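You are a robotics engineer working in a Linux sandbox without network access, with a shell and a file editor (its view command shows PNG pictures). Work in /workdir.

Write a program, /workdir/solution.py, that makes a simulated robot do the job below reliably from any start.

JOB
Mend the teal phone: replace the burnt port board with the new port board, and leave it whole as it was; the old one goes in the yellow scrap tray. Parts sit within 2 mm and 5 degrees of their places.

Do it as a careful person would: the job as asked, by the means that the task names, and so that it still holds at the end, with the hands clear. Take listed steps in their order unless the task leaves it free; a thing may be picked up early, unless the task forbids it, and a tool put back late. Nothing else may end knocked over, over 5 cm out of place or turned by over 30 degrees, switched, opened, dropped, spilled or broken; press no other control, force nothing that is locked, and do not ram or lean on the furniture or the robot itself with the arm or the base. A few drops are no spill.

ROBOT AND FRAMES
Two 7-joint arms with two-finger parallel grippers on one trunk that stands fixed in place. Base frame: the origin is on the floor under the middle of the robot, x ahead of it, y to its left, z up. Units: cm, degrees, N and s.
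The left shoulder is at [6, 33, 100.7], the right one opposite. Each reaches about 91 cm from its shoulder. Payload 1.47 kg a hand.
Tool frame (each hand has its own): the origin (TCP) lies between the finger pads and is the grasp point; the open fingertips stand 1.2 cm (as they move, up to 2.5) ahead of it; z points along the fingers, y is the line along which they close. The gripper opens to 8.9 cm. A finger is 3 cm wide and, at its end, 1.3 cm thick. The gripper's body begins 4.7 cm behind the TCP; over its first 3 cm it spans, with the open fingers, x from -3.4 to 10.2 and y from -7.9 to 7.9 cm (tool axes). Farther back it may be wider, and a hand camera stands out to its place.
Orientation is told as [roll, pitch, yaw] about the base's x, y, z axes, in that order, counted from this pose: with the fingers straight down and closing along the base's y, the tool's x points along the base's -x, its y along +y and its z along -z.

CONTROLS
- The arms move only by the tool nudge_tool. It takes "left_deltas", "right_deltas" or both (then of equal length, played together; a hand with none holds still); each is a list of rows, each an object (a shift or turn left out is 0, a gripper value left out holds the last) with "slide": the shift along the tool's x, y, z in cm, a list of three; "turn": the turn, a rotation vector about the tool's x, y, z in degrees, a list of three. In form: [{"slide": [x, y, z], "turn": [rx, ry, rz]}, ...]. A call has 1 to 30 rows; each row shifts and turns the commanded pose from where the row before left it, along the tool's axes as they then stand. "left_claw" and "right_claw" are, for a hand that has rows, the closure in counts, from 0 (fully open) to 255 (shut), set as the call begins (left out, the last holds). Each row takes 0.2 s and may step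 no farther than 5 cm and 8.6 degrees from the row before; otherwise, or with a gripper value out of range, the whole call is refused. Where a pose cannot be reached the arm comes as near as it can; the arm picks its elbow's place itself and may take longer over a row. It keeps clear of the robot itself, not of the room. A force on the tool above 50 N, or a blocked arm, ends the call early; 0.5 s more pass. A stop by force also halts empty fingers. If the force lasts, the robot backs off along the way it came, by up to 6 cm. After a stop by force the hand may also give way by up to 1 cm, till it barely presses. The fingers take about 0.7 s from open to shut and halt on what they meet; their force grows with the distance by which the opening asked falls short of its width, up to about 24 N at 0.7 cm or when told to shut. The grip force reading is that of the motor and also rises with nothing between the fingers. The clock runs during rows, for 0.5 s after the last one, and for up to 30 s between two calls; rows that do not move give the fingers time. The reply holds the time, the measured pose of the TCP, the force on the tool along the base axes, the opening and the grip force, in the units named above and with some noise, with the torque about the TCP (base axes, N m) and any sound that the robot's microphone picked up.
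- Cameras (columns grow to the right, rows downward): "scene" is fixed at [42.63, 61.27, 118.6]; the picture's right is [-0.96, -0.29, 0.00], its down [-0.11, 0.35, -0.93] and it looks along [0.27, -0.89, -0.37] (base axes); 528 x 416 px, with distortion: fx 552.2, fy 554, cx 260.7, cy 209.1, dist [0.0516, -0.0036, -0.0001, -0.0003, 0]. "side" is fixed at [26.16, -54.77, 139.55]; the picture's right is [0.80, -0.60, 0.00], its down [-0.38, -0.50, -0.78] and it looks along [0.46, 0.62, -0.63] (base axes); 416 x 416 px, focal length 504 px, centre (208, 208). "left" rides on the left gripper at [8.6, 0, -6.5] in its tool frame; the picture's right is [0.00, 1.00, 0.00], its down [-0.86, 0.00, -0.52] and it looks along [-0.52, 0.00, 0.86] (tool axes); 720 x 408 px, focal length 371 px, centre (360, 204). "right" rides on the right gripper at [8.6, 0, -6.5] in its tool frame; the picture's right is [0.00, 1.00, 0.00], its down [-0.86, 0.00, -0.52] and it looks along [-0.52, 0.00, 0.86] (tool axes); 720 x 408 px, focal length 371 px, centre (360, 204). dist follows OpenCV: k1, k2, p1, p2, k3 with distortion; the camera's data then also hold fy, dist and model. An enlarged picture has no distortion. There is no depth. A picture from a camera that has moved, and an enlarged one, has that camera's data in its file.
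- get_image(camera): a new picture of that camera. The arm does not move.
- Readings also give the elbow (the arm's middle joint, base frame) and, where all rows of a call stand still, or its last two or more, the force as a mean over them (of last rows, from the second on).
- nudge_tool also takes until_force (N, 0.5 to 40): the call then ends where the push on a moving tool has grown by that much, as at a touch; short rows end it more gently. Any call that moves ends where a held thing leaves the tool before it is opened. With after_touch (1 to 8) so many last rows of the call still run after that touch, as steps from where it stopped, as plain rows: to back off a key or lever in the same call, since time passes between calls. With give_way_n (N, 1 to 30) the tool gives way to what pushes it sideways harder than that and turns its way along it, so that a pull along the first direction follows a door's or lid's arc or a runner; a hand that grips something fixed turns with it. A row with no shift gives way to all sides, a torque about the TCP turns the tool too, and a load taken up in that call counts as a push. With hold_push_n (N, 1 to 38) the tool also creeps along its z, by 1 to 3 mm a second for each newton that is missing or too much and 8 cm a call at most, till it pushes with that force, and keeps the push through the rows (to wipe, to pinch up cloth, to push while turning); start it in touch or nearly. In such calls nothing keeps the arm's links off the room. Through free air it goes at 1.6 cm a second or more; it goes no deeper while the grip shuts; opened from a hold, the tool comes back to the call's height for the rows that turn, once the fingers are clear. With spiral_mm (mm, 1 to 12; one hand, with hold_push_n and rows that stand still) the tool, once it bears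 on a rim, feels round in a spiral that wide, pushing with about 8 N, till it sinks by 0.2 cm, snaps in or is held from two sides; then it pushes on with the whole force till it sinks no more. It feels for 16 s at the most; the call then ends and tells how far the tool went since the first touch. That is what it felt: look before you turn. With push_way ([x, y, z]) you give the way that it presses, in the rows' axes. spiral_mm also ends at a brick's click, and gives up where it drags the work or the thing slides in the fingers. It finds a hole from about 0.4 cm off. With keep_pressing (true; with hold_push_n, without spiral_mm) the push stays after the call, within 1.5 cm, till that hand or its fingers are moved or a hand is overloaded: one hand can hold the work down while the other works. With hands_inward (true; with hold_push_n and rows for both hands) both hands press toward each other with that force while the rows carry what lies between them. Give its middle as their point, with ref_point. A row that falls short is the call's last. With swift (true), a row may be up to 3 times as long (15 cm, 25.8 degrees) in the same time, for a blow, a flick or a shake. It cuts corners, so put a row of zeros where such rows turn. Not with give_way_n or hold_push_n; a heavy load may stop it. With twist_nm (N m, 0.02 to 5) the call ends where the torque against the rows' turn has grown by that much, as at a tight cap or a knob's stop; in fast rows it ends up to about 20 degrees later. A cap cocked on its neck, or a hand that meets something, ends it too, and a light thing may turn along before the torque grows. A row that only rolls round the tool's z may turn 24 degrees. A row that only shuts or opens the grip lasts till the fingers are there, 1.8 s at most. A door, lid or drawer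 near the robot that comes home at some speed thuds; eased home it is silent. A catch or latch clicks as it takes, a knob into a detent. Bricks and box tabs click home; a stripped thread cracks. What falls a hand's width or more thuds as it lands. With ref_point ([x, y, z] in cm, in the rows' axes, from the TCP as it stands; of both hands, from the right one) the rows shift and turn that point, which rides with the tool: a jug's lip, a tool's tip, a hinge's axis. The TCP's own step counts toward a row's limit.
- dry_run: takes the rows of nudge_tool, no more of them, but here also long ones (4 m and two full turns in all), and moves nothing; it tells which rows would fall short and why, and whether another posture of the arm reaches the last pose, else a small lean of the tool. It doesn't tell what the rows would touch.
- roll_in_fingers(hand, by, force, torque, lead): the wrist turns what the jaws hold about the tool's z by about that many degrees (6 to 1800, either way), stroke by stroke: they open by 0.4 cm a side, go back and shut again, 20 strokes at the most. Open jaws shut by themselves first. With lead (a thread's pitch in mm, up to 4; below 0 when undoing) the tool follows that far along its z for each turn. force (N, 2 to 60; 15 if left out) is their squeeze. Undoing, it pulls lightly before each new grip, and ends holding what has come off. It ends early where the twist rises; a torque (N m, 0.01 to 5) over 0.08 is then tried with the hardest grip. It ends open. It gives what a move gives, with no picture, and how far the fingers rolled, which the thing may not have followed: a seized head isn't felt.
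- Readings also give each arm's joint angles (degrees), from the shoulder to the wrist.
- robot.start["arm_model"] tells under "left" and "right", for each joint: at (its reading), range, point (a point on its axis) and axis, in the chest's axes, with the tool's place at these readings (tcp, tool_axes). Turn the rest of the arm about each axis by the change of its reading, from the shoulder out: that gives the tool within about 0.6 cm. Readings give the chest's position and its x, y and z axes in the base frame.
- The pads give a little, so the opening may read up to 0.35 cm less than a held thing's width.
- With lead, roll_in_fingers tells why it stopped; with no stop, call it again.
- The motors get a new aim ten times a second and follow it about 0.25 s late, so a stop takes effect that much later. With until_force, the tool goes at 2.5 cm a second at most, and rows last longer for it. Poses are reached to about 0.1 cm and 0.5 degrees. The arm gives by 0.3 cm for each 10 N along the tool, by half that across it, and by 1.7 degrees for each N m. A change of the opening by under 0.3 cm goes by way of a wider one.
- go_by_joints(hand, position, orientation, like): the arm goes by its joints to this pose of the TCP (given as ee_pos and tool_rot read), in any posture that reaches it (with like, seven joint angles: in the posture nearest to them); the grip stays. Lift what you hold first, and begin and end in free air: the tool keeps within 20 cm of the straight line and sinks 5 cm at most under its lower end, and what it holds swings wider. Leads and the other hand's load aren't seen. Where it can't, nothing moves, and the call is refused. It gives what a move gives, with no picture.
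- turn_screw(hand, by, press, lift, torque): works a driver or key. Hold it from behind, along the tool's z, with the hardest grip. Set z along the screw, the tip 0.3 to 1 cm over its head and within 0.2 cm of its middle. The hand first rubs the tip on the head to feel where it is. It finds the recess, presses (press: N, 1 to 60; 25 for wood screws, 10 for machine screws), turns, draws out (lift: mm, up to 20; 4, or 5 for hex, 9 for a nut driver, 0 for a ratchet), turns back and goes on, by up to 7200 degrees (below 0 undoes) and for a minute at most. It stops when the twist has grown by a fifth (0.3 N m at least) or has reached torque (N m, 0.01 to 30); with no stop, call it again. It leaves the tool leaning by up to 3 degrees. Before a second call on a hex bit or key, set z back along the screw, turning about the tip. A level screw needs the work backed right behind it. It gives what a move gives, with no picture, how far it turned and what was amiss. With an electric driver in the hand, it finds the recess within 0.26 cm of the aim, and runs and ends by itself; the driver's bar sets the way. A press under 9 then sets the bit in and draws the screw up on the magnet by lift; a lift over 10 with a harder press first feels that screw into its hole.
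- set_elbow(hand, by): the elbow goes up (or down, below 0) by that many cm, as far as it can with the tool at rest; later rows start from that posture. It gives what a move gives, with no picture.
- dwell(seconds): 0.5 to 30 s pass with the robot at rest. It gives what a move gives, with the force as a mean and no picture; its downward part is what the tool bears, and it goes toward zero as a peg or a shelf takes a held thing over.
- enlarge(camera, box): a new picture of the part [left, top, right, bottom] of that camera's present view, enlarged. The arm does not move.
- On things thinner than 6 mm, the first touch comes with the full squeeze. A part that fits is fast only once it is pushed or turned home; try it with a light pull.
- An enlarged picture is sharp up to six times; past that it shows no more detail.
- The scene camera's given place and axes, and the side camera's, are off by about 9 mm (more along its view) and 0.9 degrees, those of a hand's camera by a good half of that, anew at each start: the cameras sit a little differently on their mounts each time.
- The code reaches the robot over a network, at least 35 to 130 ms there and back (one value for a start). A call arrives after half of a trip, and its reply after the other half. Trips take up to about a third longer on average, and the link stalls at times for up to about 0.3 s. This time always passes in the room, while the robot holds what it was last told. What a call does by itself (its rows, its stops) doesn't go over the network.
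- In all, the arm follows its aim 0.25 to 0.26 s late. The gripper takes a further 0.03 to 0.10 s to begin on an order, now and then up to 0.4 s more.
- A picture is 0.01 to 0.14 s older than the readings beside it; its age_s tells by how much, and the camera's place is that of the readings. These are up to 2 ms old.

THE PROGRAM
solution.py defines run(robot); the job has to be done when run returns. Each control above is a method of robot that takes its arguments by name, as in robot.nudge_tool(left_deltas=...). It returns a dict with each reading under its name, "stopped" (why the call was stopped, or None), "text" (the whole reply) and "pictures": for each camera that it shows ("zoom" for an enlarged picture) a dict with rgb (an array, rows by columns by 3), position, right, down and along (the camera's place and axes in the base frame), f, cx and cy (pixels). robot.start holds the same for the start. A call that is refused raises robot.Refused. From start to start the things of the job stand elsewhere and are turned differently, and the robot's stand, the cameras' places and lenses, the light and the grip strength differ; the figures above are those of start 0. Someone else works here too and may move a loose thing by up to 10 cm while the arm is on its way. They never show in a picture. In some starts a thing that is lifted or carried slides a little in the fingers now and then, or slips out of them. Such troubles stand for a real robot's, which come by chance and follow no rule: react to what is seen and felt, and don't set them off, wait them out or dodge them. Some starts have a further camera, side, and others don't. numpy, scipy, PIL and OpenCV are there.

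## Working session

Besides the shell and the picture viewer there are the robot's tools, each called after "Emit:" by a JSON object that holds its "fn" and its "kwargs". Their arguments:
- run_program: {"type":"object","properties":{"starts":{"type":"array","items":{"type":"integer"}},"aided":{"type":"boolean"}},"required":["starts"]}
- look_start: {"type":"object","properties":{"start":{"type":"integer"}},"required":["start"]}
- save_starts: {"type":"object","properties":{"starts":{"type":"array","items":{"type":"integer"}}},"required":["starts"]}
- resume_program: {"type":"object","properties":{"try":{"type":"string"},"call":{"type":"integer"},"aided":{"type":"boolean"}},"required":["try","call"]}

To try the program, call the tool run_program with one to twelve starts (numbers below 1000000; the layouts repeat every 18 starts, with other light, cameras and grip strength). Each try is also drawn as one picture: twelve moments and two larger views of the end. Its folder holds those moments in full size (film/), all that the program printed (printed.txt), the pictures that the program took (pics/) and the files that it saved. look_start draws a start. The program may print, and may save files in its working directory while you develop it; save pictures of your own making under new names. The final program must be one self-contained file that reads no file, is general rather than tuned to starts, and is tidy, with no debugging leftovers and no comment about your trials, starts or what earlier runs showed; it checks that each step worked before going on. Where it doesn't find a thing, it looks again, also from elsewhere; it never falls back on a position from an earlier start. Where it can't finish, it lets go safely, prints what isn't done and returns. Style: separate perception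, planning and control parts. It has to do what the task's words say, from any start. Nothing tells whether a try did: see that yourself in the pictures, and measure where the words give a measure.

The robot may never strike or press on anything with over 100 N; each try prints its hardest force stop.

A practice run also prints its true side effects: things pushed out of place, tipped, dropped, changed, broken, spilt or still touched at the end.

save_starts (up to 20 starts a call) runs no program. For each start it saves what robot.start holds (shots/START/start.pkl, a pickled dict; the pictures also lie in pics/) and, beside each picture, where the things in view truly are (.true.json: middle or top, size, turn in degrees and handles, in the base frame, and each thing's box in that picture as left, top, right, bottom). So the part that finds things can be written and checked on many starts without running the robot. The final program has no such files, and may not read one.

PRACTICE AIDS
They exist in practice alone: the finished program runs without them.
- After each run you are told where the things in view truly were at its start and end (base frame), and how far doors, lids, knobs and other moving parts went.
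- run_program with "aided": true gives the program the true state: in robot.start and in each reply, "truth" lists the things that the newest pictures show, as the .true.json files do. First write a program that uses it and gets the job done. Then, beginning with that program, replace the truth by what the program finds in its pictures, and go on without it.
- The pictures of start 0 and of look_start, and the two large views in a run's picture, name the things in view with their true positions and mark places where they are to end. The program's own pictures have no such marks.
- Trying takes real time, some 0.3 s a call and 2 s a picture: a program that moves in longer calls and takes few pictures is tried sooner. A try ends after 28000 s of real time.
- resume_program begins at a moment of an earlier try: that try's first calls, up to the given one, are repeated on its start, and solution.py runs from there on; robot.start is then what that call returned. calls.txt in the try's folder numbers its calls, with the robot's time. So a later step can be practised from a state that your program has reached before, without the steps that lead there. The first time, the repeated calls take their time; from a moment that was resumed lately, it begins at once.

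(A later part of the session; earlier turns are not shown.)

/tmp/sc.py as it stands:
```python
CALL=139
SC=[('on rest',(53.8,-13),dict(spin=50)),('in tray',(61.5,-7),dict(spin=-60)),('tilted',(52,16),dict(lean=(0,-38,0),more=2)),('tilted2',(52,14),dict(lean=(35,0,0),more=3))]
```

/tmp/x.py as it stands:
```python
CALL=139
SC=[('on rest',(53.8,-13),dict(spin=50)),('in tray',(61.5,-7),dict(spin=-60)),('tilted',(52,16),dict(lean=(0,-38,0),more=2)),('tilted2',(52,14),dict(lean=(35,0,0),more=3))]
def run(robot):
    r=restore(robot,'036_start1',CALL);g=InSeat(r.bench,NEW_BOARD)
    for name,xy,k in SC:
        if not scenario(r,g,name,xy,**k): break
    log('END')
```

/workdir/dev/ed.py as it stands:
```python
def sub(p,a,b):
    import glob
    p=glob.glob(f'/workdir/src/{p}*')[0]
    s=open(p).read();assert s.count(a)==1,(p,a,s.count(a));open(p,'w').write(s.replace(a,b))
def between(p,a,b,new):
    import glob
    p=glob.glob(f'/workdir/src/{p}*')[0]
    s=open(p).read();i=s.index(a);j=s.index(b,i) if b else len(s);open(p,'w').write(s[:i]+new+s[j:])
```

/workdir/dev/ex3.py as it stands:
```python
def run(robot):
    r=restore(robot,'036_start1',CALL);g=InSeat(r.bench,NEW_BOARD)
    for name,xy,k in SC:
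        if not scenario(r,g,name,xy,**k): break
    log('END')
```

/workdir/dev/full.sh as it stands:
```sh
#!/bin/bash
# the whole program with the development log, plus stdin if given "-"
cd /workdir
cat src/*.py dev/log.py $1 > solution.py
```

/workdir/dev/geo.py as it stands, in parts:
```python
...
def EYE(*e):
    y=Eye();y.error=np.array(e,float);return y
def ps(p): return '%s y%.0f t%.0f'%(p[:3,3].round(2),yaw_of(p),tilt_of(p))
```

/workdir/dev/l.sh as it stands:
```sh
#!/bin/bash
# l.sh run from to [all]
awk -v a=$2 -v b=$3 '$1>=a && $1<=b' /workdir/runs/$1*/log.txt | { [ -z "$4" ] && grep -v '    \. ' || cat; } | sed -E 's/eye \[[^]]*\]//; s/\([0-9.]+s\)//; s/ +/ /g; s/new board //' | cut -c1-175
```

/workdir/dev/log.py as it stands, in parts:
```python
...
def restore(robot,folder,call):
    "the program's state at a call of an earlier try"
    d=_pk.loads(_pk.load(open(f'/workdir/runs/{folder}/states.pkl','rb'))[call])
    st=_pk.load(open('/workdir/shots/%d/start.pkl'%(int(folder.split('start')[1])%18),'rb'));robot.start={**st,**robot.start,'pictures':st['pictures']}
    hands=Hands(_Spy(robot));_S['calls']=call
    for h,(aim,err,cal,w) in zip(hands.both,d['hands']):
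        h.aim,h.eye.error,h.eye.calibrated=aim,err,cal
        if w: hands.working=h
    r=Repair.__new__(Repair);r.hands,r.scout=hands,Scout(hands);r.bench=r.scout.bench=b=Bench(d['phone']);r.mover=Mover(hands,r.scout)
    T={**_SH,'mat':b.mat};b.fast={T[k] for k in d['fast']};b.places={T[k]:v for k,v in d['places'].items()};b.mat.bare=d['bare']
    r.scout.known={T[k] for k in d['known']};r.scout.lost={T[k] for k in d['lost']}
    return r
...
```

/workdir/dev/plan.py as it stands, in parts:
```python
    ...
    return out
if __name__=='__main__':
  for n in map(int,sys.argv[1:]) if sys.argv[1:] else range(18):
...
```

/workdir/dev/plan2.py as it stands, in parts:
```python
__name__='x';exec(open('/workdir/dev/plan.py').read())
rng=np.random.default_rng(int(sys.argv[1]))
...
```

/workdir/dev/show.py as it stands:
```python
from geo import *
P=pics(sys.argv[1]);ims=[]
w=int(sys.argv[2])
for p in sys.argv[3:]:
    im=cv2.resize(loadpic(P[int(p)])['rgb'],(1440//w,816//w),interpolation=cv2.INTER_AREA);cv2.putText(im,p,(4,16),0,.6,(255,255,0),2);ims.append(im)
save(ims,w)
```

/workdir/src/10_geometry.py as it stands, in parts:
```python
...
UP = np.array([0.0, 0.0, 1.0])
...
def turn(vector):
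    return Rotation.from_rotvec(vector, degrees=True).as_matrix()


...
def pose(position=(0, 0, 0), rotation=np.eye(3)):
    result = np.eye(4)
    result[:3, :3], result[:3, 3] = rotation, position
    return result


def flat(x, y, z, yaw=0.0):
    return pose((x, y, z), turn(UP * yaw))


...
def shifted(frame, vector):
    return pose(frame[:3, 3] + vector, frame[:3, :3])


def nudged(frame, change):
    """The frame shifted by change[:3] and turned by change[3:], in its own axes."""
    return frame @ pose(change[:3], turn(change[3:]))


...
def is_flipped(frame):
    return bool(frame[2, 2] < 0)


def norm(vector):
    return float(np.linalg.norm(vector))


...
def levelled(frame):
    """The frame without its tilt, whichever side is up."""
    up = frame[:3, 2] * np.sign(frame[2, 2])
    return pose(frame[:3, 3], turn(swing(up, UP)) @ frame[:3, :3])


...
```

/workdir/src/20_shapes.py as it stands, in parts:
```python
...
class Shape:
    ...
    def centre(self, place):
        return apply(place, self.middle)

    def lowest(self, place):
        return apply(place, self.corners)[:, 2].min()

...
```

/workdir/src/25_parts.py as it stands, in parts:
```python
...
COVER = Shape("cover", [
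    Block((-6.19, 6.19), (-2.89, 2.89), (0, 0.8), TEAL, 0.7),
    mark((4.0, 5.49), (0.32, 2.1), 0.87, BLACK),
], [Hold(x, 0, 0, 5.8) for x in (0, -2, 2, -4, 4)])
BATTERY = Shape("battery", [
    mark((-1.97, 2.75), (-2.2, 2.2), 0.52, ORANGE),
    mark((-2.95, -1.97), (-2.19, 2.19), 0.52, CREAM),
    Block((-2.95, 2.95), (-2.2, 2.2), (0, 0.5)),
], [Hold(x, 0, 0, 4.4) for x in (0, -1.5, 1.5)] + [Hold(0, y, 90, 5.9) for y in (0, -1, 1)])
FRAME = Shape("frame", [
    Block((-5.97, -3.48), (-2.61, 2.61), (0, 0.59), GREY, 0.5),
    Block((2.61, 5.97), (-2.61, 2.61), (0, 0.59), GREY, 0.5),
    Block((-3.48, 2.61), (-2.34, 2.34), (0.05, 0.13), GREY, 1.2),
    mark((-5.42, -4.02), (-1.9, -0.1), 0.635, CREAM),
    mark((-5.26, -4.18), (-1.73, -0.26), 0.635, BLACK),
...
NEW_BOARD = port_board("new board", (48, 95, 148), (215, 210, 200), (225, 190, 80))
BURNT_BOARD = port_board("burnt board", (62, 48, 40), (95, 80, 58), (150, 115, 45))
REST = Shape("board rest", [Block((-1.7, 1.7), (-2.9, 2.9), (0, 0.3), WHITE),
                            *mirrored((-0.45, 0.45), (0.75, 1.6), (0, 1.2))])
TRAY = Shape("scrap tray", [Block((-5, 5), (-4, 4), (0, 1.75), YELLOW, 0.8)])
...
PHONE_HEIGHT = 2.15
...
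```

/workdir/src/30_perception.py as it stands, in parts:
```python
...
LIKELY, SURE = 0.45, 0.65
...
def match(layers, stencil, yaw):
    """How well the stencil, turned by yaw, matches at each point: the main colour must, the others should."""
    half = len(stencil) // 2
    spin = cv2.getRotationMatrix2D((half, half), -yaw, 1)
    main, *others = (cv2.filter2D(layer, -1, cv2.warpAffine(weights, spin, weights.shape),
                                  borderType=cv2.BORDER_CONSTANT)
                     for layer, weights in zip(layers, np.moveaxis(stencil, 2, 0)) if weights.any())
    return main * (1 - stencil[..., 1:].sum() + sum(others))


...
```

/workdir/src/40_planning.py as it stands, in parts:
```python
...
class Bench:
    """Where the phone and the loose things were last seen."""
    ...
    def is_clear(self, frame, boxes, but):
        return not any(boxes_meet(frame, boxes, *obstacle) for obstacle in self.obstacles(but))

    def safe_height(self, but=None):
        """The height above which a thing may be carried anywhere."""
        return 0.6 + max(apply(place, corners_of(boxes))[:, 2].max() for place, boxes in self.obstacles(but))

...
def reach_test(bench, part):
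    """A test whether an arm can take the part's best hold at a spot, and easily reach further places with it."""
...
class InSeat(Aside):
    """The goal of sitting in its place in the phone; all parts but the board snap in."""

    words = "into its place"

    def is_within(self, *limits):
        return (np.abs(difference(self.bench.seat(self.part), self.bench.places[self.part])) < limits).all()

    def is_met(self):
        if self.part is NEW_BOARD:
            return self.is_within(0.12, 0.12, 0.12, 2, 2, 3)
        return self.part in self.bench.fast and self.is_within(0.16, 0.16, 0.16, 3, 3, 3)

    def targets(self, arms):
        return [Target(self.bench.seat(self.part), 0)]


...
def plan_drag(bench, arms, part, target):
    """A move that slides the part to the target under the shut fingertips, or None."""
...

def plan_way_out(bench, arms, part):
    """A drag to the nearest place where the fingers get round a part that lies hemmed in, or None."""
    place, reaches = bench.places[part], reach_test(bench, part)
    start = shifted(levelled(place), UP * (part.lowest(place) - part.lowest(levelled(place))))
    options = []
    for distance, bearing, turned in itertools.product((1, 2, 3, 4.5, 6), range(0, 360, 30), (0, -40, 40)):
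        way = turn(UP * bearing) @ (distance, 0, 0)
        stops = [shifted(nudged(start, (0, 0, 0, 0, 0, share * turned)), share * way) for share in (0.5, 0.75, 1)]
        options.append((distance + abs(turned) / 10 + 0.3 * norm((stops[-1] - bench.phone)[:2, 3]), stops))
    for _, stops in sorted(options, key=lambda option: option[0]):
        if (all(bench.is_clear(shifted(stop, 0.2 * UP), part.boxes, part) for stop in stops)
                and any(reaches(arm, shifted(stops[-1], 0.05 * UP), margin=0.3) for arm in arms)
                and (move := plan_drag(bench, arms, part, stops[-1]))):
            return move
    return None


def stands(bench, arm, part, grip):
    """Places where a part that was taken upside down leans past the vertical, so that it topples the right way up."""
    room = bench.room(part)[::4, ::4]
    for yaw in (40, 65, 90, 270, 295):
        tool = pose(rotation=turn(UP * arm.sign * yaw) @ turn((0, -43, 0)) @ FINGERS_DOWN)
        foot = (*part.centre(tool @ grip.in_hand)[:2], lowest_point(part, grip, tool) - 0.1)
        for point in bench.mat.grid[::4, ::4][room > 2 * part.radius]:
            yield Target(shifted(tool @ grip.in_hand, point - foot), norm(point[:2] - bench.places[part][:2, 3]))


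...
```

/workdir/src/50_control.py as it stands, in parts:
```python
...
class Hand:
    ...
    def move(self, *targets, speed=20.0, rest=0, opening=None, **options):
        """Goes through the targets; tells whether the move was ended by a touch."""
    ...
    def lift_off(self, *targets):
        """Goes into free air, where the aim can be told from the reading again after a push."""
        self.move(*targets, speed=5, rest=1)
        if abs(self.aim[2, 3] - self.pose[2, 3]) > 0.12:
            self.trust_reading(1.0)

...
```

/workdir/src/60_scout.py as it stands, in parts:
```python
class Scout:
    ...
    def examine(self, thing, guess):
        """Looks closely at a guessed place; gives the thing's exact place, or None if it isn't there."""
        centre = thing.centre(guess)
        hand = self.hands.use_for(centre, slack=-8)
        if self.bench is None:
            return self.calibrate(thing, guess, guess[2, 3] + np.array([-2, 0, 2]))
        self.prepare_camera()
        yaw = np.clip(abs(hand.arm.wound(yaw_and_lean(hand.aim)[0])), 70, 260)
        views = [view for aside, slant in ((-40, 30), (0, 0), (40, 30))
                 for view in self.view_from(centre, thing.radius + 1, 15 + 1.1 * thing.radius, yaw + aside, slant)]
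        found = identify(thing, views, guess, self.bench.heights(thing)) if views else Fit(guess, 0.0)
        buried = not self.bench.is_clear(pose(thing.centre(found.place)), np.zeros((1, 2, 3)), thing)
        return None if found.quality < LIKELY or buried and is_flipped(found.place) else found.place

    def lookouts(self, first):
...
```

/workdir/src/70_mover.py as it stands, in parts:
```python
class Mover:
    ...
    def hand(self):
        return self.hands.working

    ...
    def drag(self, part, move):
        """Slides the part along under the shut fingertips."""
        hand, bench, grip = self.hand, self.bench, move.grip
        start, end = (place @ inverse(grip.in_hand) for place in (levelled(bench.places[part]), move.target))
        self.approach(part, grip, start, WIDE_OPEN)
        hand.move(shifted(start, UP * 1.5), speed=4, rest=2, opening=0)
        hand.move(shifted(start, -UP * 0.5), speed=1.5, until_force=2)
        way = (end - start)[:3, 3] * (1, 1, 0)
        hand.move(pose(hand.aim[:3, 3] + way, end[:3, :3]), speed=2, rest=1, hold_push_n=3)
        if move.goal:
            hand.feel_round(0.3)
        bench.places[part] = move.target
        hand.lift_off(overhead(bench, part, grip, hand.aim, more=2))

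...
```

```bash
cd /workdir && dev/l.sh 039 0 900 | grep -vE 'fit |scan'; cd dev; N=$(grep identify ../runs/039_start1/log.txt | tail -1 | grep -oP ' p\K\d+'); python3 show.py 039_start1 2 $((N+1)) $((N+2)) $((N+3)) $((N+4))
```

```text
 0.0 c139 p0 SCENARIO on rest ((53.8, -13),) {'spin': 50}
 261.3 c160 p6 identify q0.57 [ 55.19 -27.92 80.79] y-79.1 t143.1 TRUE [53.7, -12.8, 75.6] y-45 t0 
 261.3 c160 p6 plan_move InSeat NoneType right w1.6 cost 72 tool [ 53.91 -27.02 83.68] yaw -163 lean [-13. -35.] -> [ 60. -18.19 76.21] y-180.0 t75.0 
 267.9 c164 p8 plan_move InSeat NoneType right w1.6 cost 72 tool [ 53.91 -27.02 83.68] yaw -163 lean [-13. -35.] -> [ 60. -18.19 76.21] y-180.0 t75.0 
 271.8 c165 p8 go_to left (34, 42, 103, 90) 
 274.3 c166 p8 go_to right (52, 20, 100, 90) 
 278.9 c168 p9 identify cover q0.88 [66.68 6.8 73.96] y-90.2 t0.0 TRUE [66.9, 6.9, 74.6] y-90 t0 
 304.2 c184 p17 calibrate_eye cover n9 q0.93 [66.89 6.93 74.17] y-90.0 t0.0 TRUE [66.9, 6.9, 74.6] y-90 t0 
 315.1 c190 p20 identify q0.36 [ 50.03 -31.18 75.28] y4.0 t156.7 TRUE [53.7, -12.8, 75.6] y-45 t0 
 333.9 c200 p25 identify q0.82 [ 53.69 -12.84 75.31] y-44.6 t0.0 TRUE [53.7, -12.8, 75.6] y-45 t0 
 333.9 c200 p25 plan_move InSeat InSeat right w1.6 cost 2 tool [ 53.69 -12.84 77.88] yaw -135 lean [-0. 0.] -> [58. 10.98 76.36] y-90.0 t0.0 
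 364.4 c219 p26 feel_round [58.05 10.97 78.86] F [-1.2, -1.4, 2.8] 
 364.4 c219 p26 seat clicked False miss [ 0.05 -0.02 -0.11] 
 375.8 c227 p29 identify q0.84 [58.02 10.94 76.27] y-89.8 t0.0 TRUE [58.0, 10.9, 76.6] y-90 t0 
 375.8 c227 p29 advance DONE InSeat [ 0.04 0.02 -0.08 -0. 0. 0.2 ] 
 375.8 c227 p29 SCENARIO in tray ((61.5, -7),) {'spin': -60}
 409.6 c251 p35 identify q0.87 [61.32 -7.26 74.66] y-23.9 t3.8 TRUE [61.3, -7.3, 74.9] y-24 t4 
 409.6 c251 p35 plan_move InSeat NONE 
 415.3 c255 p37 plan_move InSeat NONE 
 415.3 c255 p37 ENDTraceback (most recent call last):
  File "/workdir/dev/show.py", line 5, in <module>
    im=cv2.resize(loadpic(P[int(p)])['rgb'],(1440//w,816//w),interpolation=cv2.INTER_AREA);cv2.putText(im,p,(4,16),0,.6,(255,255,0),2);ims.append(im)
                          ~^^^^^^^^
IndexError: list index out of range
```

View /workdir/pics/a.png

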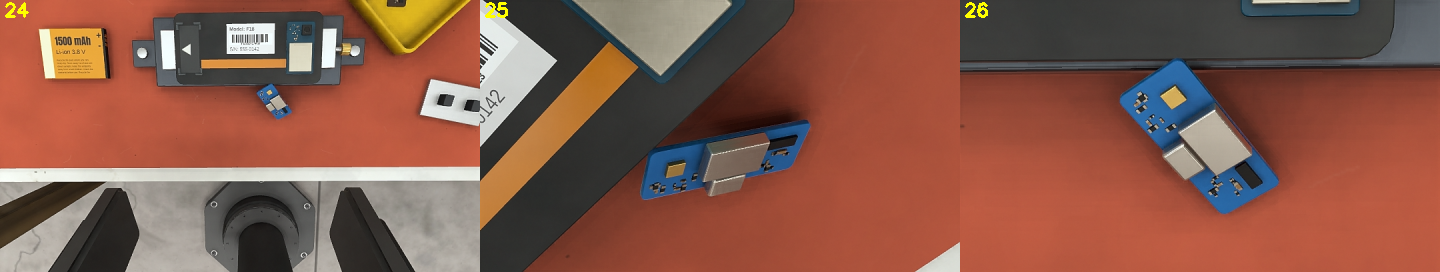

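```bash
cd /workdir && dev/l.sh 039 0 900 | grep -E 'scan'; cat > dev/t16.py <<'E'
from geo import *
exec(open('/workdir/dev/plan.py').read().replace("__name__=='__main__'","0"))
def load(folder,call=None):
    S=pickle.load(open(f'/workdir/runs/{folder}/states.pkl','rb'));d=pickle.loads(S[call or max(S)])
    T={s.name:s for s in (COVER,BATTERY,FRAME,NEW_BOARD,BURNT_BOARD,TRAY,REST)}
    b=Bench(d['phone']);b.fast={T[k] for k in d['fast']};b.places={T[k]:v for k,v in d['places'].items()};b.mat.bare=d['bare'];return b,[EYE(*h[1]) for h in d['hands']]
if __name__=='__main__':
    b,_=load('039_start1');b.places[NEW_BOARD]=flat(61.32,-7.26,74.66,-23.9)
    for k,v in b.places.items(): print(k.name,ps(v))
    r=reach_test(b,NEW_BOARD)
    for m in (0,.3):
        print([(x,y,t) for x in np.arange(-3,3.1,.5) for y in np.arange(-3,3.1,.5) for t in range(0,180,15) if r(A[1],flat(63.7+x,-7.1+y,74.66,t),margin=m)][:20])
E
cd dev; python3 t16.py; python3 show.py 039_start1 2 2 3 34 36
```

```text
 253.3 c154 p3 scan 7 0.38 [ 59.33 -26.36 76.79] y90.0 t180.0 | 0.38 [ 49.88 -26.36 76.79] y90.0 t180.0 | 0.34 [ 53.8 -12.77 75.41] y-45.0 t0.0 
 323.0 c194 p22 scan 4 0.17 [ 54.27 -14.56 76.36] y90.0 t0.0 | 0.16 [ 52.2 -15.48 76.36] y-45.0 t0.0 | 0.13 [ 49.21 -41.27 74.21] y-90.0 t0.0 
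 398.4 c245 p32 scan 3 0.31 [61.27 -7.23 74.21] y-30.0 t0.0 | 0.22 [59.2 2.44 74.64] y0.0 t180.0 | 0.11 [60.12 -9.53 74.21] y-30.0 t0.0 
cover [66.93  6.88 74.14] y-90 t0
battery [57.97 21.93 74.23] y-90 t0
burnt board [63.65 -6.87 74.61] y-91 t0
frame [67.03 20.94 74.23] y-90 t0
scrap tray [63.7  -7.08 74.2 ] y-137 t0
new board [61.32 -7.26 74.66] y-24 t0
board rest [ 53.69 -12.84  74.11] y-45 t0
[(np.float64(-3.0), np.float64(-3.0), 45), (np.float64(-2.5), np.float64(-1.5), 135), (np.float64(-2.5), np.float64(-1.0), 135), (np.float64(-2.0), np.float64(-2.0), 135), (np.float64(-2.0), np.float64(-1.5), 150), (np.float64(-2.0), np.float64(-1.0), 120), (np.float64(-2.0), np.float64(-1.0), 135), (np.float64(-1.5), np.float64(-2.5), 135), (np.float64(-1.5), np.float64(-2.0), 150), (np.float64(1.5), np.float64(2.0), 150), (np.float64(1.5), np.float64(2.5), 135), (np.float64(2.0), np.float64(-3.0), 120), (np.float64(2.0), np.float64(1.5), 135), (np.float64(2.0), np.float64(2.0), 135), (np.float64(2.0), np.float64(2.5), 135), (np.float64(2.5), np.float64(-3.0), 120), (np.float64(2.5), np.float64(-3.0), 135), (np.float64(2.5), np.float64(-3.0), 150), (np.float64(2.5), np.float64(1.0), 135), (np.float64(2.5), np.float64(1.5), 135)]
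[(np.float64(-3.0), np.float64(-3.0), 45), (np.float64(-2.5), np.float64(-1.5), 135), (np.float64(2.5), np.float64(-3.0), 120), (np.float64(2.5), np.float64(1.5), 135), (np.float64(3.0), np.float64(-3.0), 135)]
```

View /workdir/pics/a.png

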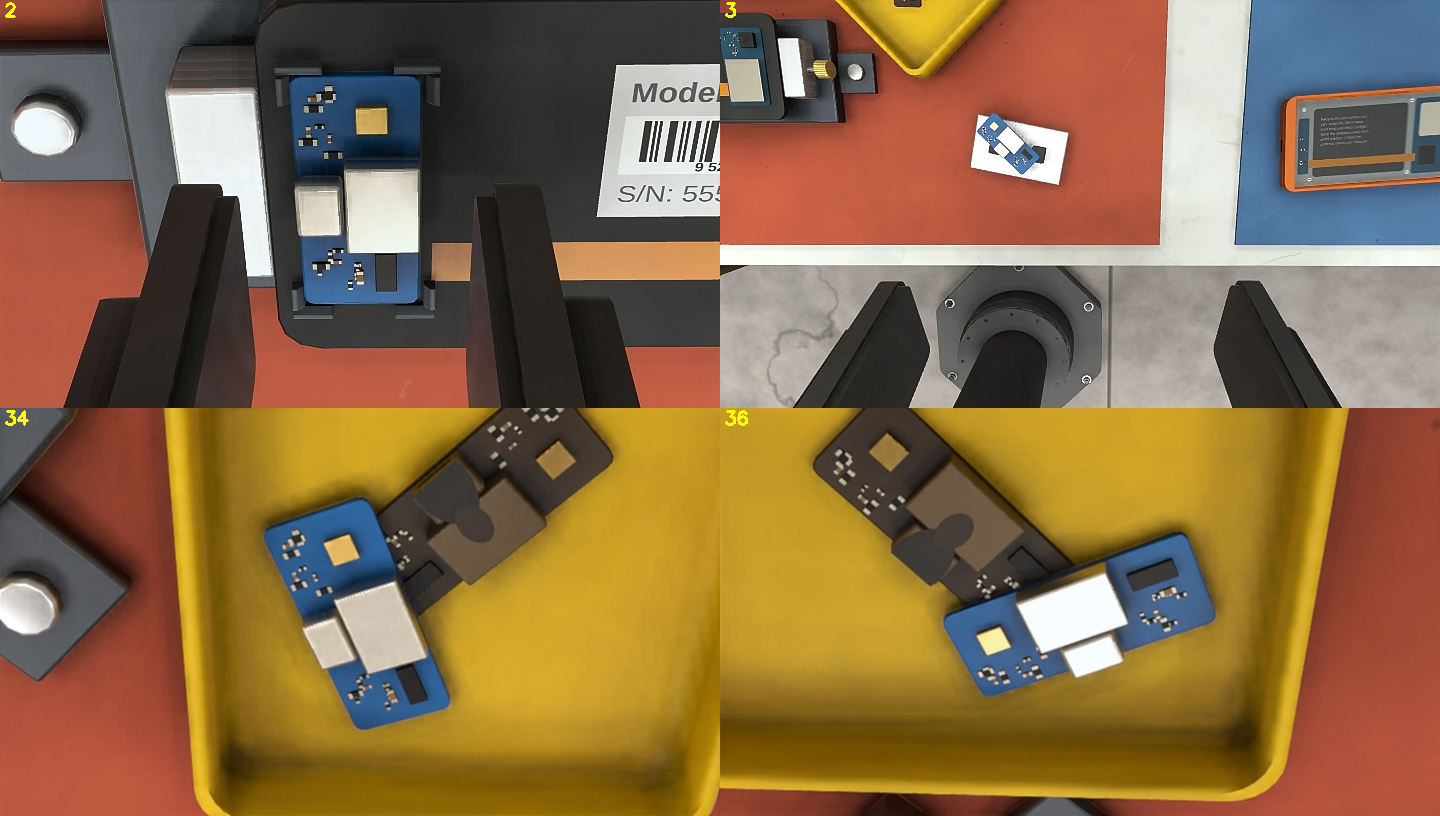

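```bash
cd /workdir && python3 - <<'E'
exec(open('/workdir/dev/ed.py').read())
sub('30','''    main, *others = (cv2.filter2D(layer, -1, cv2.warpAffine(weights, spin, weights.shape),
                                  borderType=cv2.BORDER_CONSTANT)
''','''    main, *others = (cv2.filter2D(layer, -1, cv2.warpAffine(weights, spin, weights.shape))
''')
sub('60','''        buried = not self.bench.is_clear(pose(thing.centre(found.place)), np.zeros((1, 2, 3)), thing)
        return None if found.quality < LIKELY or buried and is_flipped(found.place) else found.place
''','''        return found.place if found.quality > LIKELY and self.bench.can_lie(thing, found.place) else None
''')
sub('40','''    def safe_height(''','''    def can_lie(self, thing, place):
        """Whether a place that pictures suggest is a possible one: not in the air, nor upside down within a thing."""
        buried = is_flipped(place) and not self.is_clear(pose(thing.centre(place)), np.zeros((1, 2, 3)), thing)
        return -0.8 < thing.lowest(place) - self.level < PHONE_HEIGHT + 1.2 and not buried

    def safe_height(''')
between('40','def plan_way_out','def stands','''def plan_way_out(bench, arms, part):
    """A drag to the nearest place where the fingers get round a part that lies hemmed in, or None.

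    Where there is no such place, the part is made to shove aside the burnt board if that is in its way.
    """
    place, reaches = bench.places[part], reach_test(bench, part)
    start = shifted(levelled(place), UP * (part.lowest(place) - part.lowest(levelled(place))))
    options = []
    for distance, bearing, turned in itertools.product((1, 2, 3, 4, 6), range(0, 360, 20), (0, -20, 20, -40, 40)):
        way = turn(UP * bearing) @ (distance, 0, 0)
        stops = [shifted(nudged(start, (0, 0, 0, 0, 0, share * turned)), share * way) for share in (0.5, 0.75, 1)]
        options.append((distance + abs(turned) / 10 + 0.3 * norm((stops[-1] - bench.phone)[:2, 3]), stops))
    for _, stops in sorted(options, key=lambda option: option[0]):
        if (all(bench.is_clear(shifted(stop, 0.2 * UP), part.boxes, part) for stop in stops)
                and any(reaches(arm, shifted(stops[-1], 0.05 * UP), margin=0.2) for arm in arms)
                and (move := plan_drag(bench, arms, part, stops[-1]))):
            return move
    way = (bench.places[BURNT_BOARD] - start)[:3, 3] * (1, 1, 0)
    return plan_drag(bench, arms, part, shifted(start, way + 0.2 * UP)) if 0.5 < norm(way) < 5 else None


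''')
sub('40','''    words = "into its place"
''','''    words = "into its place"

    def __init__(self, bench, part):
        super().__init__(bench, part)
        self.things = [BURNT_BOARD, part]
''')
sub('70','''        bench.places[part] = move.target
        hand.lift_off(overhead''','''        else:
            self.scout.known.discard(BURNT_BOARD)
        bench.places[part] = move.target
        hand.lift_off(overhead''')
E
cat /tmp/sc.py dev/ex3.py > /tmp/x.py; dev/full.sh /tmp/x.py
```

```text
(no output)
```

Emit:
{"fn": "resume_program", "kwargs": {"try": "036_start1", "call": 139, "aided": true}}

```text
start 1: the program ran to its end; ended at 445 s after 138 calls; force stops 0; side effects: none; picture: runs/040_start1/film.png
truly, at the start (base frame, cm): new port board middle [53.3, -13.3, 75.6], turned -11.0 degrees; teal back cover middle [58.0, 6.0, 76.8], turned -90.0 degrees; scrap top [63.7, -7.1, 74.6], turned 43.0 degrees; board rest middle [53.3, -13.3, 74.8], turned -101.0 degrees; orange phone middle [54.0, -36.0, 74.6], turned -86.0 degrees; yellow scrap tray middle [63.7, -7.1, 75.1], turned 43.0 degrees; new phone screen middle [69.0, -37.0, 75.6], turned 90.0 degrees; screen rest middle [69.0, -37.0, 74.8], turned -90.0 degrees; screen press middle [57.5, -56.0, 76.5], turned -90.0 degrees
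truly, at the end (base frame, cm): new port board middle [58.0, 11.0, 76.6], turned -90.0 degrees; grey speaker frame middle [67.0, 20.9, 74.5], turned -90.0 degrees; orange phone battery middle [58.0, 22.0, 74.5], turned -90.0 degrees; teal back cover middle [66.9, 6.9, 74.6], turned -90.0 degrees; burnt port board middle [63.6, -7.1, 74.8], turned -91.0 degrees; scrap top [63.7, -7.1, 74.6], turned 43.0 degrees; yellow scrap tray middle [63.7, -7.1, 75.1], turned 43.0 degrees; board rest middle [53.3, -13.3, 74.8], turned -101.0 degrees; phone leaflet middle [89.2, 5.4, 87.3], turned -90.0 degrees; orange phone middle [54.0, -36.0, 74.6], turned -86.0 degrees; screen press middle [57.5, -56.0, 76.5], turned -90.0 degrees; new phone screen middle [69.0, -37.0, 75.6], turned 90.0 degrees
on rest ok 51s pic 1
in tray ok 56s pic 11
tilted ok 51s pic 21
tilted2 FAILED at 445 the fingers missed the part
```

```bash
cd /workdir; ls; wc -l src/*.py; ls runs | tail -8; cat dev/full.sh; cat dev/log.py; cat dev/ex3.py; cat /tmp/sc.py
```

```text
dev
log.txt
pics
runs
shots
solution.py
src
start0
tools_sum.py
  120 src/10_geometry.py
   61 src/15_robot.py
  109 src/20_shapes.py
   67 src/25_parts.py
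  249 src/30_perception.py
  338 src/40_planning.py
  178 src/50_control.py
  117 src/60_scout.py
  117 src/70_mover.py
   82 src/90_job.py
 1438 total
036_start1
036_start17
036_start7
036_start9
037_start1
038_start1
039_start1
040_start1
#!/bin/bash
# the whole program with the development log, plus stdin if given "-"
cd /workdir
cat src/*.py dev/log.py $1 > solution.py


# ---- development log
import time as _time
np.set_printoptions(suppress=True,precision=2,linewidth=200)
_LOG=open('log.txt','w');_S={'pic':0,'truth':{},'clock':0,'calls':0}
NAMES={'cover':'teal back cover','battery':'orange phone battery','frame':'grey speaker frame','new board':'new port board','burnt board':'burnt port board','scrap tray':'yellow scrap tray'}
def log(*a,loud=False):
    print('%6.1f c%d p%d'%(_S['clock'],_S['calls'],_S['pic']),*a,file=_LOG,flush=True)
    if loud: print('%.0f'%_S['clock'],*a)
def ps(p): return 'None' if p is None else '%s y%.1f t%.1f'%(p[:3,3],yaw_of(p),tilt_of(p))
def tr(thing):
    t=_S['truth'].get(NAMES.get(thing.name));return ' TRUE %s y%d t%d'%(t['centre'],t['yaw'],t['tilt']) if t else ''
class _Spy:
    def __init__(s,r): s.r=r;s.start=r.start;s.Refused=r.Refused
    def __getattr__(s,n):
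        def f(**k):
            r=getattr(s.r,n)(**k);_S['calls']+=1;_S['pic']+=len(r.get('pictures') or {});_S['clock']=r.get('clock',_S['clock'])
            for t in r.get('truth',[]): _S['truth'][t['name']]=t
            h=[l for l in r['text'].splitlines() if l.startswith('heard')]
            if n in('nudge_tool','go_by_joints'):
                sd='left' if 'left_deltas' in k or k.get('hand')=='left' else 'right'
                log('    .',sd[0],len(k.get(sd+'_deltas',[])),r[sd+'_ee_pos'],r[sd+'_tool_rot'],'F',r[sd+'_wrist_force'],'w',r[sd+'_gripper_width'],r[sd+'_gripper_force'],(r['stopped'] or '')[:60],*h)
            return r
        return f
def _wrap(owner,name,say):
    f=owner[name] if isinstance(owner,dict) else getattr(owner,name)
    def g(*a,**k):
        t=_time.process_time()
        try: r=f(*a,**k)
        except Setback as e:
            if not hasattr(e,'said'): e.said=1;log('SETBACK in',name,e,loud=True)
            raise
        s=say(r,*a,**k)
        if s: log(name,s,'(%.1fs)'%(_time.process_time()-t))
        return r
    owner.__setitem__(name,g) if isinstance(owner,dict) else setattr(owner,name,g)
_G=globals()
_wrap(_G,'identify',lambda r,s,v,*a:'%s q%.2f %s eye %s%s'%(s.name,r.quality,ps(r.place),v[0].eye.error.round(3).tolist(),tr(s)))
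_wrap(_G,'calibrate_eye',lambda r,s,v,*a:'%s n%d q%.2f %s eye %s%s'%(s.name,len(v),r.quality,ps(r.place),v[0].eye.error.round(3).tolist(),tr(s)))
_wrap(_G,'scan',lambda r,s,v,c,reach,*a:reach>3 and '%s %d %s'%(s.name,len(r),' | '.join('%.2f %s'%(k.score,ps(k.place)) for k in r[:3])))
_wrap(_G,'plan_move',lambda r,b,a,g:'%s %s '%(g.part.name,type(g).__name__)+('%s %s w%.1f cost %.0f tool %s yaw %.0f lean %s -> %s'%(type(r.goal).__name__,r.arm.side,r.grip.width,r.grip.cost,(t:=b.places[g.part]@inverse(r.grip.in_hand))[:3,3],r.arm.wound(yaw_and_lean(t)[0]),yaw_and_lean(t)[1][:2].round(),ps(r.target)) if r else 'NONE'))
_wrap(_G,'fit',lambda r,s,g,v,leeway=None,**k:leeway is LYING and len(v)==1 and '%s q%.2f %s'%(s.name,r.quality,difference(g,r.place)[[0,1,5]]))
_wrap(Mover,'seat',lambda r,s,p,t:'%s clicked %s miss %s'%(p.name,s.hand.snapped,apply(s.hand.pose,(0,0,2.5))-apply(t,(0,0,2.5))))
_wrap(Hand,'feel_round',lambda r,s,*a:'%s F %s'%(s.pose[:3,3],s.reading('wrist_force')))
_wrap(Hand,'press',lambda r,s,*a:'%s F %s'%(s.pose[:3,3],s.reading('wrist_force')))
_wrap(Hands,'use',lambda r,s,a:None)
_wrap(Hand,'go_to',lambda r,s,a:'%s %s'%(s.side,a[0]))
_wrap(Repair,'advance',lambda r,s,g:r and 'DONE %s %s %s'%(g.part.name,type(g).__name__,difference(s.bench.seat(g.part),s.bench.places[g.part]) if isinstance(g,InSeat) else ''))
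_run=run
def run(robot):
    t=_time.time();_run(_Spy(robot));log('END real %.0f cpu %.0f'%(_time.time()-t,_time.process_time()),loud=True)
import pickle as _pk
_SH={s.name:s for s in (COVER,BATTERY,FRAME,NEW_BOARD,BURNT_BOARD,TRAY,REST)}
_adv=Repair.advance
def _advance(s,g):
    b=s.bench;nm=lambda t:[getattr(k,'name','mat') for k in t]
    _S.setdefault('states',{})[_S['calls']]=_pk.dumps(dict(phone=b.phone,fast=nm(b.fast),places={k.name:v for k,v in b.places.items()},bare=b.mat.bare,known=nm(s.scout.known),lost=nm(s.scout.lost),
        hands=[(h.aim,h.eye.error,h.eye.calibrated,h is s.hands.working) for h in s.hands.both]))
    _pk.dump(_S['states'],open('states.pkl','wb'))
    return _adv(s,g)
Repair.advance=_advance
def restore(robot,folder,call):
    "the program's state at a call of an earlier try"
    d=_pk.loads(_pk.load(open(f'/workdir/runs/{folder}/states.pkl','rb'))[call])
    st=_pk.load(open('/workdir/shots/%d/start.pkl'%(int(folder.split('start')[1])%18),'rb'));robot.start={**st,**robot.start,'pictures':st['pictures']}
    hands=Hands(_Spy(robot));_S['calls']=call
    for h,(aim,err,cal,w) in zip(hands.both,d['hands']):
        h.aim,h.eye.error,h.eye.calibrated=aim,err,cal
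        if w: hands.working=h
    r=Repair.__new__(Repair);r.hands,r.scout=hands,Scout(hands);r.bench=r.scout.bench=b=Bench(d['phone']);r.mover=Mover(hands,r.scout)
    T={**_SH,'mat':b.mat};b.fast={T[k] for k in d['fast']};b.places={T[k]:v for k,v in d['places'].items()};b.mat.bare=d['bare']
    r.scout.known={T[k] for k in d['known']};r.scout.lost={T[k] for k in d['lost']}
    return r
def drop(r,part,xy,lean=(0,0,0),spin=0,more=0):
    "takes the part and lets it fall over xy"
    b=r.bench
    if part not in r.scout.known: r.scout.locate(part)
    ways=pick_ups(b,{r.hands.working.arm:0},part,list(grips(part,b.places[part][2,2]<0)))
    grip=r.mover.take(part,ways[0][2]);h=r.hands.working
    h.move(overhead(b,part,grip,h.aim),speed=3)
    y=h.arm.sign*np.clip(abs(h.arm.wound(yaw_and_lean(h.aim)[0]))+spin,40,290)
    t=pose((0,0,70),tool_rotation(y,lean));t[:2,3]=np.array(xy)-part.centre(t@grip.in_hand)[:2]
    h.move(overhead(b,part,grip,t,more),speed=14,rest=1)
    h.held_width=None;h.move(rest=2,opening=grip.width+2)
    b.places[part]=flat(*xy,b.level);r.scout.lost.add(part);r.scout.known-={part,b.mat};r.mover.back_off()
def scenario(r,goal,name,*a,**k):
    t=_S['clock'];log('SCENARIO',name,a,k)
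    try:
        drop(r,goal.part,*a,**k);t=_S['clock'];p=_S['pic'];r.reach(goal);print(name,'ok %.0fs'%(_S['clock']-t),'pic',p);return True
    except (Unfinished,Setback) as e: print(name,'FAILED at %.0f'%_S['clock'],e);return False
def run(robot):
    r=restore(robot,'036_start1',CALL);g=InSeat(r.bench,NEW_BOARD)
    for name,xy,k in SC:
        if not scenario(r,g,name,xy,**k): break
    log('END')
CALL=139
SC=[('on rest',(53.8,-13),dict(spin=50)),('in tray',(61.5,-7),dict(spin=-60)),('tilted',(52,16),dict(lean=(0,-38,0),more=2)),('tilted2',(52,14),dict(lean=(35,0,0),more=3))]
```

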